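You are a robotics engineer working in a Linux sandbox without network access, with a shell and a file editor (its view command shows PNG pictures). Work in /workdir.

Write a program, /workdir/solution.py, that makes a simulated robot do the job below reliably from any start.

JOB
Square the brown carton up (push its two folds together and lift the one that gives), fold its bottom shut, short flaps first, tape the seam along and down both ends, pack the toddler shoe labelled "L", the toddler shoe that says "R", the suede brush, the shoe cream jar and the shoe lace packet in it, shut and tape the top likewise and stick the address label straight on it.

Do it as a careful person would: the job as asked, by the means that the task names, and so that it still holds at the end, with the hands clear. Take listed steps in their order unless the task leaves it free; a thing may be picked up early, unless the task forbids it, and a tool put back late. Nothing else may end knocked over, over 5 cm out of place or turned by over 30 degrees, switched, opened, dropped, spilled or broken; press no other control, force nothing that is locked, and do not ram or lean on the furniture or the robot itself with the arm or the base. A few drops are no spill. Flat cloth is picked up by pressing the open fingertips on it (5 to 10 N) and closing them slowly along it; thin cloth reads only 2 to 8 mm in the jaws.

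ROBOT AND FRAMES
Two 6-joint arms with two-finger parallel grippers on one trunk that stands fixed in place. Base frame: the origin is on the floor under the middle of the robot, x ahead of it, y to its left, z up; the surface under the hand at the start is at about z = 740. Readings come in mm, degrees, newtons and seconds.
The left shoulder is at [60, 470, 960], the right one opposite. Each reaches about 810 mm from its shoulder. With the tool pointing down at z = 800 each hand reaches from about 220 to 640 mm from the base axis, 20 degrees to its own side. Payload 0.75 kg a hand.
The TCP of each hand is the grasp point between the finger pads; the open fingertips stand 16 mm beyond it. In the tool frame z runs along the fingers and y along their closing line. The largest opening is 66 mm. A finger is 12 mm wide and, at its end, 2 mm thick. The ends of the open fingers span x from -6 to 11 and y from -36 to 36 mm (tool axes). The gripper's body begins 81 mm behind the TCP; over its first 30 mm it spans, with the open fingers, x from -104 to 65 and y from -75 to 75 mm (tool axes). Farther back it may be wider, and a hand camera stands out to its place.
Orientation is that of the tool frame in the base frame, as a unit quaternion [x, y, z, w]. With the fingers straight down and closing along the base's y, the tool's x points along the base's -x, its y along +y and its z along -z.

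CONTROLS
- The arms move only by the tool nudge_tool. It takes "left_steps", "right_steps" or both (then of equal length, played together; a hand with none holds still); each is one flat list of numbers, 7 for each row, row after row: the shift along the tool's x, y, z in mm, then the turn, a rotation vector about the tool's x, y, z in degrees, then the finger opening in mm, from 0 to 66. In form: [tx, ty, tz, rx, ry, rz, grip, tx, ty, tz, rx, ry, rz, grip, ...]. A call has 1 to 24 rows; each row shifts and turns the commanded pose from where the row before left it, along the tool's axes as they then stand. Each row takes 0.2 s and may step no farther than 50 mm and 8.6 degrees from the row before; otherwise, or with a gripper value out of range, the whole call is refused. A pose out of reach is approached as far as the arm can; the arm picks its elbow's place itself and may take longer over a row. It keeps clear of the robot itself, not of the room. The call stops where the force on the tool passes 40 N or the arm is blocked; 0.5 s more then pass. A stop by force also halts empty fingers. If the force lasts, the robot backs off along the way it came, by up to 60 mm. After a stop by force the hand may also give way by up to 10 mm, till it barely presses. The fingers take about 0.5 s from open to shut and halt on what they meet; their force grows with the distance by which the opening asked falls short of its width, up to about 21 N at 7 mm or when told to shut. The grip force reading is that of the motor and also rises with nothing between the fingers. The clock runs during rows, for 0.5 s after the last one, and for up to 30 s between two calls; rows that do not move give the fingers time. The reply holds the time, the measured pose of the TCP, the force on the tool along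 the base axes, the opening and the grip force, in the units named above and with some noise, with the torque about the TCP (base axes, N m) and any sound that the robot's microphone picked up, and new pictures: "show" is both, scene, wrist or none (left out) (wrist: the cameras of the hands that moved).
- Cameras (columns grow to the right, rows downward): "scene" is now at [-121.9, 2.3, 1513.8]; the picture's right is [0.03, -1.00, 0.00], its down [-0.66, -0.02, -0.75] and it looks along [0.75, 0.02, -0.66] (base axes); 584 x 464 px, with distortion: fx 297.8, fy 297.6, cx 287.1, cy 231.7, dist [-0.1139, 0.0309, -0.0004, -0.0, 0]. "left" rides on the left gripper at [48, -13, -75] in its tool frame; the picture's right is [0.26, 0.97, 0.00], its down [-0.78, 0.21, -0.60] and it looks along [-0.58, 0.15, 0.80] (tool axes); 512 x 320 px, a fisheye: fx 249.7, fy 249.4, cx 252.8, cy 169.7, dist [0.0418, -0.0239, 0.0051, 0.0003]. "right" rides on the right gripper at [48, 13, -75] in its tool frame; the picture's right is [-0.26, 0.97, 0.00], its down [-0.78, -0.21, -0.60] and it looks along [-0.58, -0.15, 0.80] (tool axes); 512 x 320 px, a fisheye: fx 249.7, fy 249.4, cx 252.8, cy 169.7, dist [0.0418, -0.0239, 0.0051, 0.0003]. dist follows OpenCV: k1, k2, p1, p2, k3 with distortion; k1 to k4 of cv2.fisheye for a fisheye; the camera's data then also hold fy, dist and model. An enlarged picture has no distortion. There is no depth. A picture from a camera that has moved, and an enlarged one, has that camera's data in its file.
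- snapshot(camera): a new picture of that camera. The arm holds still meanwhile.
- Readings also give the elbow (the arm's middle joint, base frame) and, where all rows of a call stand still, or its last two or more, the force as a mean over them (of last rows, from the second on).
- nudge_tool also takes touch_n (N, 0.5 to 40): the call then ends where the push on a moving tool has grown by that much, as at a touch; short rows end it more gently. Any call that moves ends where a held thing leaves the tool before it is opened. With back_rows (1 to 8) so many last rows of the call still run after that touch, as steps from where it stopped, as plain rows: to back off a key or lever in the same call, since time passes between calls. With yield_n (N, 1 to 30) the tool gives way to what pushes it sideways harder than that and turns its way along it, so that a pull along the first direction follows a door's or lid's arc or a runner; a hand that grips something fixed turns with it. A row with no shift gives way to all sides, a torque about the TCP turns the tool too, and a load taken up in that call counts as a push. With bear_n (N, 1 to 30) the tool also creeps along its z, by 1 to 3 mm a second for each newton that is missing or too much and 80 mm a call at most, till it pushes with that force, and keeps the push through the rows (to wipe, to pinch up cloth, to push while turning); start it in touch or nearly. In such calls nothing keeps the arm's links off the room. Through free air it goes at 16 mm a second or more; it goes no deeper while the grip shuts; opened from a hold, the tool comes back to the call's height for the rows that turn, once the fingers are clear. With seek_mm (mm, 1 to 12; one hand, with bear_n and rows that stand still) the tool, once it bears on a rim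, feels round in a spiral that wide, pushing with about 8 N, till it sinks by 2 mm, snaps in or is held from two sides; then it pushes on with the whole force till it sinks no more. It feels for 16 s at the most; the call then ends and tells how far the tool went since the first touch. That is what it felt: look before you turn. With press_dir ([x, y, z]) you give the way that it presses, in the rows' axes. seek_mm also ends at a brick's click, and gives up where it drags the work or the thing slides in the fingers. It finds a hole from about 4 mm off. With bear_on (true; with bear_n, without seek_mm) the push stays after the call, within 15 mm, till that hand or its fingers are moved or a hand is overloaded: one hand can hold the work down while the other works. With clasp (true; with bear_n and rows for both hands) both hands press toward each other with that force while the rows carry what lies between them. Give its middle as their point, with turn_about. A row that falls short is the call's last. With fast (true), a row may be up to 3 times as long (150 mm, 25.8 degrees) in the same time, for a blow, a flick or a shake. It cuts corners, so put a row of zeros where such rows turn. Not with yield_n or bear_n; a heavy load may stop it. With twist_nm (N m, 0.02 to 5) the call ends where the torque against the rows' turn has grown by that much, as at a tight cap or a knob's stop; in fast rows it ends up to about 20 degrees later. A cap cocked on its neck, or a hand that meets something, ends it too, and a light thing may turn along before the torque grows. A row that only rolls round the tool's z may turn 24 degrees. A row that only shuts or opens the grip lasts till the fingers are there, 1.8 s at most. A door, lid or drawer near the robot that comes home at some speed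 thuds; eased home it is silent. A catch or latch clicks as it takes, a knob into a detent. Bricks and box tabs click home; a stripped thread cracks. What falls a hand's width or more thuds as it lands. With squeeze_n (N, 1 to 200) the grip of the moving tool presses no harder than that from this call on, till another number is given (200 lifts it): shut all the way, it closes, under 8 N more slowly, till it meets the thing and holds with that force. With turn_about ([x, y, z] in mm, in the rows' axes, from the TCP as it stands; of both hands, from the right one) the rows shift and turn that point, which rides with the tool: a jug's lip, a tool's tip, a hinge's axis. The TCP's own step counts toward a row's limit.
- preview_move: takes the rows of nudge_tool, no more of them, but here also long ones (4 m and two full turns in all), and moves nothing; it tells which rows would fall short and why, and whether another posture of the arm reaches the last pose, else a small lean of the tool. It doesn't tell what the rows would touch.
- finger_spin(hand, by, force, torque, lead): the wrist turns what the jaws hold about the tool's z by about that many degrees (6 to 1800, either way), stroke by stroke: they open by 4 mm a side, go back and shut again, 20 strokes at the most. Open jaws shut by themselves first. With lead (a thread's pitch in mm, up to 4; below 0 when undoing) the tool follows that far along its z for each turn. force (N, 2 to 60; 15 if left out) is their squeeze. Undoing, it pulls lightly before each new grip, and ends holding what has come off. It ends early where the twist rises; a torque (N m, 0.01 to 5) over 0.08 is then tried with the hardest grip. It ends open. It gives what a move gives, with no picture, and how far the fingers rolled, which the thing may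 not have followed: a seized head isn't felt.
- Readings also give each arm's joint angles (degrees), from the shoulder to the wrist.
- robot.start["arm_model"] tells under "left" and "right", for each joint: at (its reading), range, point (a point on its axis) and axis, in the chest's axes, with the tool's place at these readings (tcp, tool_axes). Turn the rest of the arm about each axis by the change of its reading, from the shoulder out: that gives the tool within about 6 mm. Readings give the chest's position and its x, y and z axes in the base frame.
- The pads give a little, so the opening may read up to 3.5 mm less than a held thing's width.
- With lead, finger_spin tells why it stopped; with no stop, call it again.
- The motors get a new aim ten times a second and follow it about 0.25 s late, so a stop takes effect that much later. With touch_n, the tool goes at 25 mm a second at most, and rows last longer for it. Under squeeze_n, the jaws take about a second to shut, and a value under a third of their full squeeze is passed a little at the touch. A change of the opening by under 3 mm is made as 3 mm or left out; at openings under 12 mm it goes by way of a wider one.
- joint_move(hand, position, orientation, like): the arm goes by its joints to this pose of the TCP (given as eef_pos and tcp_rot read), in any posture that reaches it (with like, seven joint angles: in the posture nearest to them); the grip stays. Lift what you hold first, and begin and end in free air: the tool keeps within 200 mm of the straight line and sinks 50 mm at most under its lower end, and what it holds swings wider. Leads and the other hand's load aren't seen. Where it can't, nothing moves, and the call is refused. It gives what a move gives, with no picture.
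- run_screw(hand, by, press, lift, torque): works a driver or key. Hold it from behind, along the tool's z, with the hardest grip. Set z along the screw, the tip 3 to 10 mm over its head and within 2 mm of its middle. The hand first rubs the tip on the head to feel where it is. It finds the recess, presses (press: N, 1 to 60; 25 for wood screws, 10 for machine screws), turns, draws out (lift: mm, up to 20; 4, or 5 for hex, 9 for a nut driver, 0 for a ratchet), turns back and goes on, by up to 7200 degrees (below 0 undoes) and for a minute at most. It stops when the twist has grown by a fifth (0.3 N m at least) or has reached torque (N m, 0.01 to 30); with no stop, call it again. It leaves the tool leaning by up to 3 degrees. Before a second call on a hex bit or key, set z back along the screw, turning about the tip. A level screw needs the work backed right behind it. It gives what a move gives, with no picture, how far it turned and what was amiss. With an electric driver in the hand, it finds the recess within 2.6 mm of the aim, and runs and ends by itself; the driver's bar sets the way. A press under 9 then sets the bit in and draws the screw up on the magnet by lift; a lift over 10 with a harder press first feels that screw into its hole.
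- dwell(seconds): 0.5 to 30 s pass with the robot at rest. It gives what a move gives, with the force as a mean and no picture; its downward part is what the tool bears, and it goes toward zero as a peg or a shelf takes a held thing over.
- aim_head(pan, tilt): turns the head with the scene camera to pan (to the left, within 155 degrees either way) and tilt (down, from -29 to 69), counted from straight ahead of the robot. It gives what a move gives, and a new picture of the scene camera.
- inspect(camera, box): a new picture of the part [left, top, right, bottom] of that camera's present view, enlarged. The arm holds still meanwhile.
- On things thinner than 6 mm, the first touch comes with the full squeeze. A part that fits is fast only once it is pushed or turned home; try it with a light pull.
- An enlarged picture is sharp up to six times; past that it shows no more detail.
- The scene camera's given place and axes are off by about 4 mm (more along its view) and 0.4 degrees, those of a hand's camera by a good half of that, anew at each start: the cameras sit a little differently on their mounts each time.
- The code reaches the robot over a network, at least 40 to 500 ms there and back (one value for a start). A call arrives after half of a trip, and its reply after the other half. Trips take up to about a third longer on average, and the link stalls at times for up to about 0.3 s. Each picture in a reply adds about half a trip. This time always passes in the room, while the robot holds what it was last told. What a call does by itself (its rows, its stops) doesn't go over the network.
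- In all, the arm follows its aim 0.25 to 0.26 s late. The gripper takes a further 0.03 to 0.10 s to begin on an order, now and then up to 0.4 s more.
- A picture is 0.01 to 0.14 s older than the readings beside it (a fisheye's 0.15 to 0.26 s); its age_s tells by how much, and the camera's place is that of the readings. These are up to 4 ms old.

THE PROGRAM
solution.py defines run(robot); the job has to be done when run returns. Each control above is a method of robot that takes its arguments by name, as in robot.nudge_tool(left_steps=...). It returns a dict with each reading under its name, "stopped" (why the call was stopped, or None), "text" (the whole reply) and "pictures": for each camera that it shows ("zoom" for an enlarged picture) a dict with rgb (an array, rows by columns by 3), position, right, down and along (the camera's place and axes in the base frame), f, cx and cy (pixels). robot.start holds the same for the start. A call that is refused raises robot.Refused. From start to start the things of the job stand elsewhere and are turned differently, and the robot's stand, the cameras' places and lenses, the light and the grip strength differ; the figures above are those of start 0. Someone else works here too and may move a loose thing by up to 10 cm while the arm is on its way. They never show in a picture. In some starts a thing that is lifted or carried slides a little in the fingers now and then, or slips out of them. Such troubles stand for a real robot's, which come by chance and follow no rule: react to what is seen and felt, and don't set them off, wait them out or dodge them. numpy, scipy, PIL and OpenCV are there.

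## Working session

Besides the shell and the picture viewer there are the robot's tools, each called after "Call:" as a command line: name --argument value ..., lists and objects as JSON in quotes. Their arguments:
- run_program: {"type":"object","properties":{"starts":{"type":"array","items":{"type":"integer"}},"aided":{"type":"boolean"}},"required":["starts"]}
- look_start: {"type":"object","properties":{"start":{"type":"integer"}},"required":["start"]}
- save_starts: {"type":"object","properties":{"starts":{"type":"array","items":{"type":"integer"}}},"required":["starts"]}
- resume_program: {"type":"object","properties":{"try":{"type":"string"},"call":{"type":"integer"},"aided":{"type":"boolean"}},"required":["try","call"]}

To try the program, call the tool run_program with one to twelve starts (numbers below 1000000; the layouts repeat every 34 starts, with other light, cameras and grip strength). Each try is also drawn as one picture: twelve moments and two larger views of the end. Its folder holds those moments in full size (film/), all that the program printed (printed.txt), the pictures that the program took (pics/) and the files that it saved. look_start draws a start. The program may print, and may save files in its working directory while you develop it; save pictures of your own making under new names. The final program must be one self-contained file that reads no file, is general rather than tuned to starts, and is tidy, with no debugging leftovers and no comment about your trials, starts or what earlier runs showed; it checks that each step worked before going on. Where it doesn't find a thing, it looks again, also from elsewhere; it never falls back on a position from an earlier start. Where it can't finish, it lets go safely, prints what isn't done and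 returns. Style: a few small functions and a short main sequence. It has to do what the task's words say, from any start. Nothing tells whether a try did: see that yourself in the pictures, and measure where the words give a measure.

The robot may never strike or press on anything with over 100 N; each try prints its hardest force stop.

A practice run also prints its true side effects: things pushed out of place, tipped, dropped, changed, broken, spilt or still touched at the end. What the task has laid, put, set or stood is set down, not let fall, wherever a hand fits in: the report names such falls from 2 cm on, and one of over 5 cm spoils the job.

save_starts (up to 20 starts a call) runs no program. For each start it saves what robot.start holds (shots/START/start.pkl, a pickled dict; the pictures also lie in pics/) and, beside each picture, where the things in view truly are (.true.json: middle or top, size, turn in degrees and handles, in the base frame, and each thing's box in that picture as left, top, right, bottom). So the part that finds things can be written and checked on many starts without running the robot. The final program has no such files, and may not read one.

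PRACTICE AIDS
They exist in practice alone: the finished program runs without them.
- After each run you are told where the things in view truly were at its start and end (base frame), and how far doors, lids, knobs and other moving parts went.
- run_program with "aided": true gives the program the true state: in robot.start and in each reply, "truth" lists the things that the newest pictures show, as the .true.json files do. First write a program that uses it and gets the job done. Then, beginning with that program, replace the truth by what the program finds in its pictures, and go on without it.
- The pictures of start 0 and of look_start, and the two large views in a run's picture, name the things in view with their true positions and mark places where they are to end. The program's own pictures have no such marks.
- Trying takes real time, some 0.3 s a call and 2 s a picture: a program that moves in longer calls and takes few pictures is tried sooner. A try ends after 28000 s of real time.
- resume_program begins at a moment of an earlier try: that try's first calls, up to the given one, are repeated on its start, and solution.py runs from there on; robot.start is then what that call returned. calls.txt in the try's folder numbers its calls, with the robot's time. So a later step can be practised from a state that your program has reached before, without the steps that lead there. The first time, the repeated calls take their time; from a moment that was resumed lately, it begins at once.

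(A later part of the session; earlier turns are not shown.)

View /workdir/v/a.png

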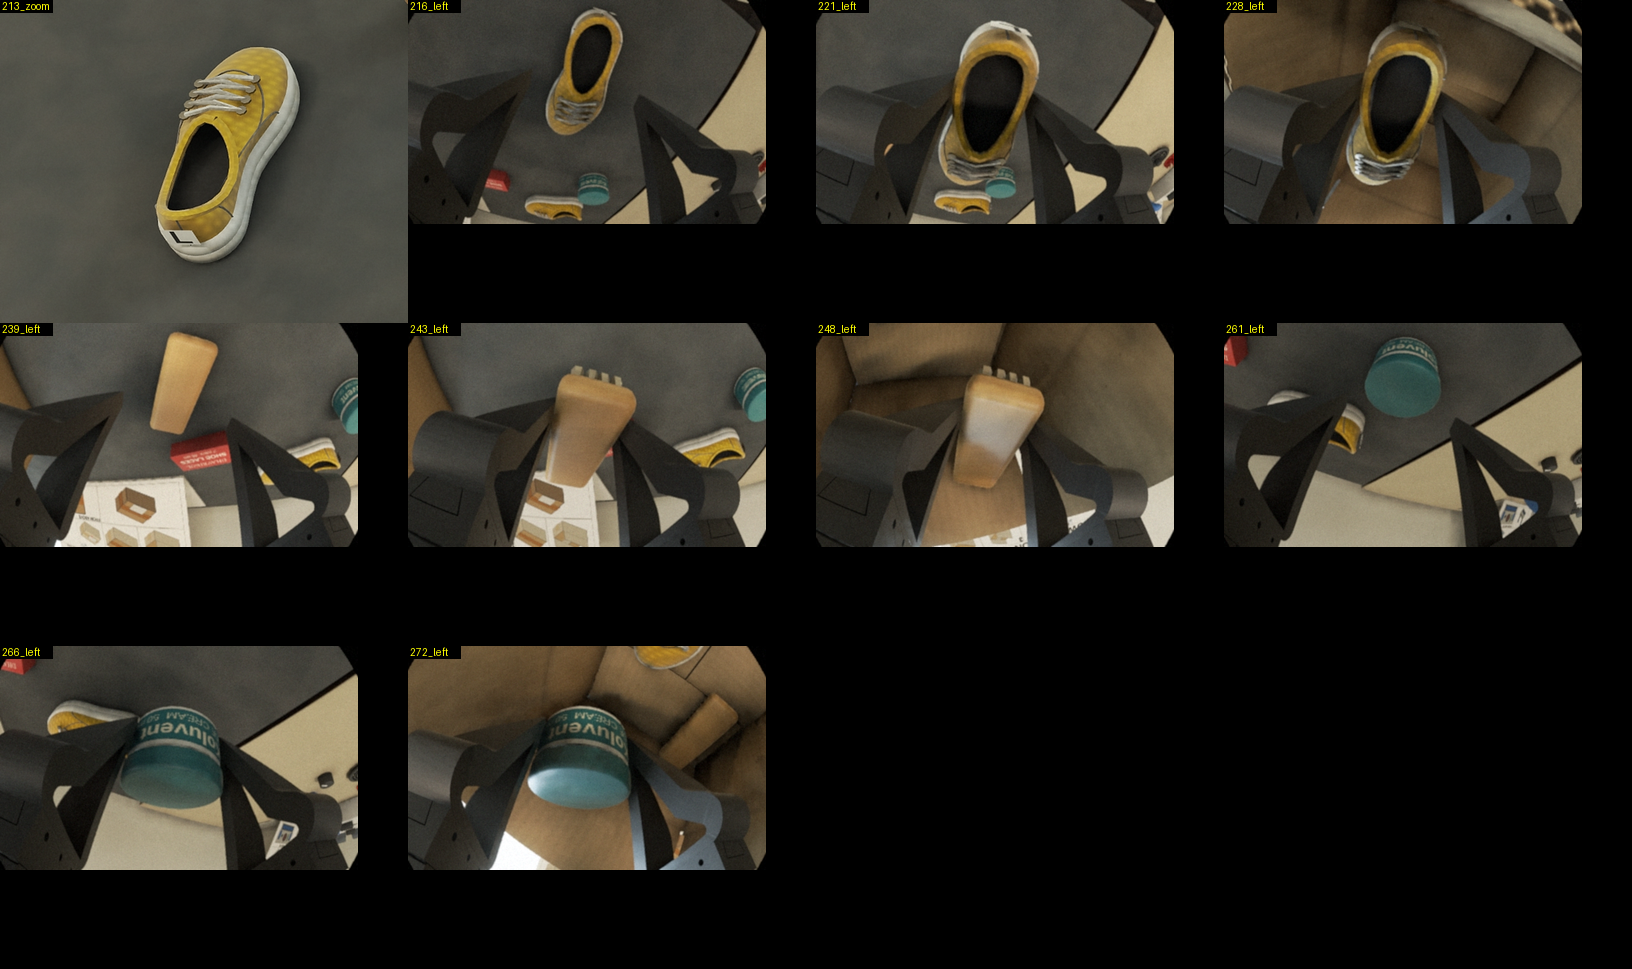

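```bash
cd /workdir; ls; ls dev tools; wc -l dev/*.py
```

```text
P
dev
pics
runs
shots
solution.py
start0
tools
v
dev:
base.py
c12.py
e1.py
e10.py
e11.py
e12.py
e13.py
e14.py
e15.py
e16.py
e2.py
e3.py
e4.py
e5.py
e6.py
e7.py
e8.py
e9.py
j1.py
j2.py
j3.py
j4.py
j5.py
j6.py
j7.py
j8.py
k1.py
k2.py
kin.py
m.py
p1.py
p2.py
x1.py
x2.py
x3.py

tools:
b.py
cal1.py
cal2.py
cal3.py
cal4.py
col.py
crop.py
dry.py
l.sh
lay.py
mont.py
stiff.py
t.py
tr.py
  206 dev/base.py
   24 dev/c12.py
   42 dev/e1.py
   23 dev/e10.py
   22 dev/e11.py
   15 dev/e12.py
    8 dev/e13.py
   10 dev/e14.py
   22 dev/e15.py
   21 dev/e16.py
   15 dev/e2.py
   24 dev/e3.py
   16 dev/e4.py
   26 dev/e5.py
    8 dev/e6.py
   17 dev/e7.py
   18 dev/e8.py
   10 dev/e9.py
   31 dev/j1.py
   50 dev/j2.py
   35 dev/j3.py
   21 dev/j4.py
   33 dev/j5.py
    4 dev/j6.py
    4 dev/j7.py
   35 dev/j8.py
    5 dev/k1.py
   14 dev/k2.py
  187 dev/kin.py
   15 dev/m.py
  174 dev/p1.py
   93 dev/p2.py
   15 dev/x1.py
   20 dev/x2.py
    4 dev/x3.py
 1267 total
```

```bash
cd /workdir; cat dev/kin.py dev/base.py dev/c12.py
```

```text
import numpy as np
import cv2
from scipy.spatial.transform import Rotation as Rot
from scipy.optimize import least_squares

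TABLE = 740.0
UP = np.array([0.0, 0.0, 1.0])
JOINT_LIMITS = np.array([[-175, 175], [-104, 70], [2, 178], [-175, 175], [-105, 126], [-175, 175]], float)


def vec(*a):
    return np.array(a, float)


def unit(v):
    v = np.asarray(v, float)
    return v / np.linalg.norm(v)


def turn(axis, degrees):
    return Rot.from_rotvec(unit(axis) * np.radians(degrees)).as_matrix()


def rotvec(m):
    return Rot.from_matrix(m).as_rotvec(degrees=True)


def from_rotvec(v):
    return Rot.from_rotvec(np.asarray(v, float), degrees=True).as_matrix()


def axes(z, x=None, y=None):
    """Rotation matrix with the given z axis, and its x or y axis as near as may be to the one given."""
    z = unit(z)
    if x is None:
        x = np.cross(y, z)
    x = unit(np.asarray(x, float) - z * np.dot(x, z))
    return np.c_[x, np.cross(z, x), z]


def pose(p=(0, 0, 0), r=None):
    t = np.eye(4)
    t[:3, 3] = p
    if r is not None:
        t[:3, :3] = r
    return t


def inv(t):
    return pose(-t[:3, :3].T @ t[:3, 3], t[:3, :3].T)


def at(t, p):
    return np.asarray(p, float) @ t[:3, :3].T + t[:3, 3]


def shifted(t, d):
    return pose(t[:3, 3] + d, t[:3, :3])


def blend(a, b, s):
    return pose(a[:3, 3] + s * (b[:3, 3] - a[:3, 3]), a[:3, :3] @ from_rotvec(s * rotvec(a[:3, :3].T @ b[:3, :3])))


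UPPER, FORE, HAND, BEND = 305.9, 300.0, 200.0, 11.31


def shoulder(side):
    return vec(60, 470 * side, 960)


def arm_frames(side, q):
    """Frames after each joint, and the TCP last. side is 1 for the left arm and -1 for the right."""
    ry, rz = (lambda a: turn((0, 1, 0), a)), (lambda a: turn((0, 0, 1), a))
    f1 = pose(shoulder(side), rz(-side * q[0]))
    f2 = f1 @ pose(r=ry(q[1]))
    f3 = f2 @ pose(ry(BEND) @ vec(0, 0, UPPER), ry(q[2]))
    f4 = f3 @ pose(r=rz(-side * q[3]))
    f5 = f4 @ pose((0, 0, FORE), ry(q[4]))
    f6 = f5 @ pose(r=rz(-side * q[5]))
    return [f1, f2, f3, f4, f5, f6, f6 @ pose((0, 0, HAND))]


def arm_postures(side, t):
    """The joint angles (elbow up, wrist either way) that give the TCP pose t."""
    w = t[:3, 3] - HAND * t[:3, 2] - shoulder(side)
    d = np.linalg.norm(w)
    if not 100 < d < UPPER + FORE - 0.5:
        return []
    q1 = -side * np.degrees(np.arctan2(w[1], w[0]))
    lean = np.degrees(np.arctan2(np.hypot(w[0], w[1]), w[2]) - np.arccos((UPPER ** 2 + d * d - FORE ** 2) / (2 * UPPER * d)))
    q3 = BEND + np.degrees(np.arccos((d * d - UPPER ** 2 - FORE ** 2) / (2 * UPPER * FORE)))
    q2 = lean - BEND
    m = (turn(UP, -side * q1) @ turn((0, 1, 0), q2 + q3)).T @ t[:3, :3]
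    out = []
    for s in (1, -1):
        q5 = s * np.degrees(np.arccos(np.clip(m[2, 2], -1, 1)))
        q4 = -side * np.degrees(np.arctan2(s * m[1, 2], s * m[0, 2]))
        q6 = -side * np.degrees(np.arctan2(s * m[2, 1], -s * m[2, 0]))
        out.append(vec(q1, q2, q3, q4, q5, q6))
    return out


def joint_room(q):
    return float(np.min(np.minimum(q - JOINT_LIMITS[:, 0], JOINT_LIMITS[:, 1] - q)))


class View:
    """A picture with its camera's model."""

    def __init__(self, pic):
        self.rgb = np.ascontiguousarray(pic['rgb'])
        self.f = vec(pic['f'], pic.get('fy', pic['f']))
        self.c = vec(pic['cx'], pic['cy'])
        self.model = pic.get('model')
        self.dist = np.asarray(pic.get('dist', np.zeros(5)), float)
        r = Rot.from_matrix(np.c_[pic['right'], pic['down'], pic['along']]).as_matrix()
        self.pose = pose(pic['position'], r)

    def project(self, points):
        p = at(inv(self.pose), np.atleast_2d(points))
        k = self.dist
        if self.model == 'fisheye':
            r = np.hypot(p[:, 0], p[:, 1]) + 1e-9
            a = np.arctan2(r, p[:, 2])
            b = np.minimum(a, 1.5) ** 2
            xy = p[:, :2] * (a * (1 + b * (k[0] + b * (k[1] + b * (k[2] + b * k[3])))) / r)[:, None]
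        else:
            x, y = (p[:, :2] / np.maximum(p[:, 2:], 1e-3)).T
            r2 = np.minimum(x * x + y * y, 4)
            g = 1 + r2 * (k[0] + r2 * (k[1] + r2 * k[4]))
            xy = np.c_[x * g + 2 * k[2] * x * y + k[3] * (r2 + 2 * x * x), y * g + k[2] * (r2 + 2 * y * y) + 2 * k[3] * x * y]
        return xy * self.f + self.c

    def rays(self, pixels):
        d = (np.atleast_2d(np.asarray(pixels, float)) - self.c) / self.f
        k = self.dist
        if self.model == 'fisheye':
            rd = np.hypot(d[:, 0], d[:, 1]) + 1e-9
            a = rd.copy()
            for _ in range(8):
                b = a * a
                a = rd / (1 + b * (k[0] + b * (k[1] + b * (k[2] + b * k[3]))))
            v = np.c_[d * (np.sin(a) / rd)[:, None], np.cos(a)]
        else:
            xy = cv2.undistortPoints(d[:, None], np.eye(3), k)[:, 0]
            v = np.c_[xy, np.ones(len(d))]
            v /= np.linalg.norm(v, axis=1)[:, None]
        return v @ self.pose[:3, :3].T

    def on_plane(self, pixels, z):
        v = self.rays(pixels)
        o = self.pose[:3, 3]
        return o + v * ((z - o[2]) / v[:, 2])[:, None]

    def flat(self, frame, xs, ys):
        """The picture as it falls on the xy plane of frame: rows follow xs and columns ys."""
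        gx, gy = np.meshgrid(xs, ys, indexing='ij')
        uv = self.project(at(frame, np.c_[gx.ravel(), gy.ravel(), np.zeros(gx.size)])).astype(np.float32)
        return cv2.remap(self.rgb, uv[:, 0].reshape(gx.shape), uv[:, 1].reshape(gx.shape), cv2.INTER_LINEAR)


def path_postures(side, poses):
    """For each wrist posture, the joint angles along the poses and the least room to a limit on the way, best first."""
    all_qs = [arm_postures(side, t) for t in poses]
    if not all(all_qs):
        return []
    found = []
    for q in all_qs[0]:
        track = []
        for qs in all_qs:
            q = min((q + (c - q + 180) % 360 - 180 for c in qs), key=lambda c, q=q: np.abs(c - q).sum())
            track.append(q)
        track = np.array(track)
        bent = min(track[:, 2].min() - 35, np.abs(track[:, 4]).min() - 5)
        jump = 70 - np.abs(np.diff(track, axis=0)).max() if len(track) > 1 else 70
        found.append((min(joint_room(track), bent, jump), track))
    return sorted(found, key=lambda f: -f[0])


def densely(poses, n=4):
    return [blend(a, b, s) for a, b in zip(poses, poses[1:]) for s in np.arange(n) / n] + [poses[-1]]


def room(side, poses):
    found = path_postures(side, poses)
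    return found[0][0] if found else -99
import json, pickle, time
np.set_printoptions(precision=1, suppress=True, linewidth=200)
SIDE = {'left': 1, 'right': -1}


def log(*a):
    with open('log.txt', 'a') as f:
        print(*a, file=f)


HOME = vec(10, 0, 105, 0, 75, 0)


def torques(side, f, point, force):
    hinges = [-side * f[0][:3, 2], f[1][:3, 1], f[2][:3, 1], -side * f[3][:3, 2], f[4][:3, 1], -side * f[5][:3, 2]]
    return np.array([a @ np.cross(point - x[:3, 3], force) for a, x in zip(hinges, f)]) / 1000


class Arm:
    def __init__(self, hand, reply):
        self.hand, self.side = hand, SIDE[hand]
        self.zero, self.shift = np.zeros(6), np.zeros(3)
        self.grip = 66.0
        self.read(reply)
        self.sent = self.raw
        self.q = self.joints.copy()
        self.aim = self.raw
        self.drag = np.zeros(6)
        self.trim = np.zeros(6)
        self.burden = np.zeros(4)

    def read(self, r):
        self.raw = pose(r[self.hand + '_eef_pos'], Rot.from_quat(r[self.hand + '_tcp_rot']).as_matrix())
        self.joints = np.delete(r[self.hand + '_joint angles'], 2)
        self.force, self.width = np.array(r[self.hand + '_contact_force']), r[self.hand + '_gripper_width']

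    def true(self, q):
        return shifted(arm_frames(self.side, q + self.zero)[-1], self.shift)

    @property
    def tcp(self):
        return self.true(self.joints) @ inv(arm_frames(self.side, self.joints)[-1]) @ self.raw

    def solve(self, t, near=None):
        near = self.q if near is None else near
        qs = [q - self.zero for q in arm_postures(self.side, shifted(t, -self.shift))]
        qs = [near + (q - near + 180) % 360 - 180 for q in qs]
        return min(qs, key=lambda q: np.abs(q - near).sum()) if qs else None

    def lead(self, t):
        q = self.solve(t)
        if q is None or joint_room(q) < 0:
            raise RuntimeError(f'{self.hand} out of reach {t[:3,3]} {q}')
        self.drag = np.clip(self.drag + (q - self.q) / 0.4, -1, 1)
        self.trim = self.trim * np.exp(-np.abs(q - self.q).max() / 15)
        self.q, self.aim = q, t
        f = arm_frames(self.side, q)
        load = sum(m * np.hypot(*(f[i][:2, 3] - f[0][:2, 3])) for i, m in ((2, 0.0085), (4, 0.0060), (6, 0.0045)))
        held = torques(self.side, f, at(f[6], self.burden[:3]), -UP * self.burden[3])
        load += held[1]
        band = vec(0.13, 0.58 + 0.09 * load, 0.42 + 0.15 * held[2], 0.05, 0.3, 0.15)
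        bias = vec(0, -0.28 - 0.18 * load, -0.25, 0, -0.05, 0) - held * vec(0, 0.06, 0.25, 1.2, 1.1, 5.5)
        return arm_frames(self.side, q + bias + band * self.drag + self.trim)[-1]


class Rig:
    def __init__(self, robot, state=None):
        self.robot, self.last, self.calls = robot, robot.start, 0
        self.arm = {h: Arm(h, robot.start) for h in SIDE}
        self.mem = {}
        self.states = {}
        self.trace = []
        self.reply = robot.start
        if state:
            self.mem, self.calls = state['mem'], state['calls']
            for h in SIDE:
                self.arm[h].__dict__.update(state['arm'][h])
        self.L, self.R = self.arm['left'], self.arm['right']

    def mark(self, name):
        if 'left_eef_pos' not in self.reply:
            self.call('dwell', seconds=0.5)
        self.states[name] = pickle.dumps(dict(arm={h: a.__dict__ for h, a in self.arm.items()}, mem=self.mem, calls=self.calls))
        pickle.dump(self.states, open('states.pkl', 'wb'))
        log('== mark', name, 'call', self.calls, 't', self.last['time_s'])

    def call(self, name, **kw):
        r = getattr(self.robot, name)(**kw)
        self.calls += 1
        if 'left_eef_pos' in r:
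            self.last = r
            for a in self.arm.values():
                a.read(r)
        self.reply = r
        self.trace.append(dict(n=self.calls, name=name, arm={h: dict(a.__dict__, tcp=a.tcp) for h, a in self.arm.items()}, r={k: v for k, v in r.items() if k != 'pictures'}))
        return r

    def dump(self):
        pickle.dump(self.trace, open('trace.pkl', 'wb'))

    def say(self, hand, tag=''):
        a, r = self.arm[hand], self.last
        t = a.tcp
        extra = [l for l in r['text'].split('\n') if not l.startswith(('left', 'right', 'chest', 'head', 'time_s', 'stops so far', 'stopped in'))]
        log(f'#{self.calls} {tag} {hand[0]}', np.round(t[:3, 3]).astype(int), 'off', t[:3, 3] - a.aim[:3, 3], rotvec(t[:3, :3] @ a.aim[:3, :3].T), 'F', np.round(a.force).astype(int),
            'w', a.width, 'q', np.round(a.joints).astype(int), *extra)

    def truth(self, word):
        return [t for t in self.reply.get('truth') or self.last.get('truth', []) if word in t['name']]

    def tell(self, *words):
        def one(t):
            n = t['name'].replace('brown carton', 'c')
            if 'now' in t:
                return ''.join(w[0] for w in n.split()[1:]).replace('bb', 'kb', 1 if 'back' in n else 0) + f"={t['now']:.0f}"
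            return f"{n} {[int(x) for x in t.get('centre', t.get('top'))]} y{t['yaw']:.0f} t{t.get('tilt')}"
        log('   ', ' '.join(sorted(one(t) for w in words for t in self.truth(w))))

    def move(self, speed=150.0, spin=40.0, grip=None, rest=0, **kw):
        """Lead the hands through lists of poses."""
        paths = {h: kw.pop(h) for h in SIDE if h in kw}
        paths = {h: [p] if isinstance(p, np.ndarray) else list(p) for h, p in paths.items()}
        for h in paths:
            if grip is not None:
                self.arm[h].grip = grip.get(h, self.arm[h].grip) if isinstance(grip, dict) else grip
        steps, prev = [], {h: self.arm[h].aim for h in paths}
        for k in range(max(map(len, paths.values()))):
            goal = {h: p[min(k, len(p) - 1)] for h, p in paths.items()}
            n = max(max(np.linalg.norm(goal[h][:3, 3] - prev[h][:3, 3]) / min(speed * 0.2, 35), np.linalg.norm(rotvec(prev[h][:3, :3].T @ goal[h][:3, :3])) / min(spin * 0.2, 6.5)) for h in paths)
            n = max(int(np.ceil(n - 1e-6)), 1)
            steps += [{h: blend(prev[h], goal[h], (i + 1) / n) for h in paths} for i in range(n)]
            prev = goal
        steps += [prev] * rest
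        lines = []
        for s in steps:
            goal = {h: self.arm[h].lead(s[h]) for h in paths}
            gaps = [inv(self.arm[h].sent) @ goal[h] for h in paths]
            n = 1 + int(max(max(np.linalg.norm(d[:3, 3]) / 48, np.linalg.norm(rotvec(d[:3, :3])) / 8.4) for d in gaps))
            for i in range(n, 0, -1):
                line = {}
                for h in paths:
                    a = self.arm[h]
                    c = blend(a.sent, goal[h], 1 / i)
                    d, a.sent = inv(a.sent) @ c, c
                    line[h] = [round(float(x), 4) for x in (*d[:3, 3], *rotvec(d[:3, :3]), a.grip)]
                lines.append(line)
        for k in range(0, len(lines), 24):
            rows = {h + '_steps': [x for line in lines[k:k + 24] for x in line[h]] for h in paths}
            r = self.call('nudge_tool', **rows, **kw)
            if r['stopped']:
                for h, a in self.arm.items():
                    a.sent = a.raw
                    if h in paths:
                        self.say(h, 'STOP ' + r['stopped'][:90])
                        a.aim, a.q = a.tcp, a.joints.copy()
                return r['stopped']

    def settle(self, *hands, tries=2, tol=1.5):
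        for _ in range(tries):
            off = [h for h in hands if np.linalg.norm(self.arm[h].tcp[:3, 3] - self.arm[h].aim[:3, 3]) > tol]
            if not off:
                return
            for h in off:
                a = self.arm[h]
                a.trim = a.trim + 0.9 * (a.q - a.solve(a.tcp))
            self.move(**{h: self.arm[h].aim for h in off}, rest=1)

    def swing(self, hand, t, near=None):
        a = self.arm[hand]
        if near is not None:
            a.q = a.solve(t, np.asarray(near, float))
        a.trim = np.zeros(6)
        a.sent = a.lead(t)
        self.call('joint_move', hand=hand, position=a.sent[:3, 3].tolist(), orientation=Rot.from_matrix(a.sent[:3, :3]).as_quat().tolist(), like=[float(x) for x in np.insert(a.q, 2, 0)])

    def jaws(self, hand, width, rest=1, **kw):
        self.move(**{hand: self.arm[hand].aim}, grip=width, rest=rest, **kw)

    def snap(self, cam):
        return View(self.call('snapshot', camera=cam)['pictures'][cam])

    def head(self, pan, tilt):
        self.scene = View(self.call('aim_head', pan=pan, tilt=tilt)['pictures']['scene'])
        self.mem['scene'] = {k: v for k, v in self.reply['pictures']['scene'].items() if k != 'rgb'}
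        return self.scene

    def zoom(self, point, half, cam='scene', view=None):
        v = view or View(dict(self.mem['scene'], rgb=np.zeros((464, 584, 3), np.uint8)))
        u = v.project(point)[0]
        s = half * v.f[0] / np.linalg.norm(point - v.pose[:3, 3])
        h, w = v.rgb.shape[:2]
        s = min(s, h / 2 - 1)
        u = np.clip(u, [s * w / h, s], [w - s * w / h, h - s])
        return View(self.call('inspect', camera=cam, box=[int(u[0] - s * w / h), int(u[1] - s), int(u[0] + s * w / h), int(u[1] + s)])['pictures']['zoom'])


DOWN = axes(-UP, x=(-1, 0, 0))


def run(robot):
    g = Rig(robot, pickle.loads(STATE) if STATE else None)
    try:
        main(g)
    finally:
        g.mark('end')
        g.dump()
def begin(g):
    g.R.zero, g.R.shift = vec(.8,.3,-.1,-2.3,-1,1), vec(-3.3,1,.6)
    g.L.zero, g.L.shift = vec(-.5,.2,-.5,2.2,3,-1.4), vec(7.3,3.6,-.2)
    g.head(0,52)
def tool(tip,z,y=None,x=None):
    r=axes(z,x=x,y=y)
    return pose(np.asarray(tip,float)-16*r[:,2],r)
def lean(az,el):
    """direction pointing to azimuth az, el degrees below the level"""
    a,e=np.radians([az,el]); return vec(np.cos(a)*np.cos(e),np.sin(a)*np.cos(e),-np.sin(e))
def clasp_hand(s,psi,gap,point=(0,0,0),lean=35,flip=1):
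    u=vec(np.sin(np.radians(psi)),0,np.cos(np.radians(psi))); l=np.radians(lean)
    return tool(vec(*point)+vec(0,s*(120+gap),0),-np.sin(l)*u-s*np.cos(l)*vec(0,1,0),x=-u*flip)
def go(g,hand,path,**kw):
    """joint move to the start of a path, in the posture that suits the whole path"""
    a=g.arm[hand]; p=path_postures(a.side,path)
    if not p: raise RuntimeError(f'{hand} no path {[(t[:3,3].round().tolist()) for t in path if not arm_postures(a.side,t)]}')
    p.sort(key=lambda f: np.abs(f[1][0]-a.q).max()+np.abs(f[1][:,3]).mean()+30*max(0,12-f[0]))
    log('   room',hand,[int(x[0]) for x in p],'from',a.q.round(),'to',p[0][1][0].round(),'end',p[0][1][-1].round())
    g.swing(hand,path[0],near=p[0][1][0])
def walls(g): log('    ',[(x['name'][13:18],[int(c) for c in x['centre']],x.get('now')) for x in g.truth('wall')])

def note(g,*a):
    if isinstance(getattr(type(g.robot),'world',None),dict): g.robot.world['carton']=a
```

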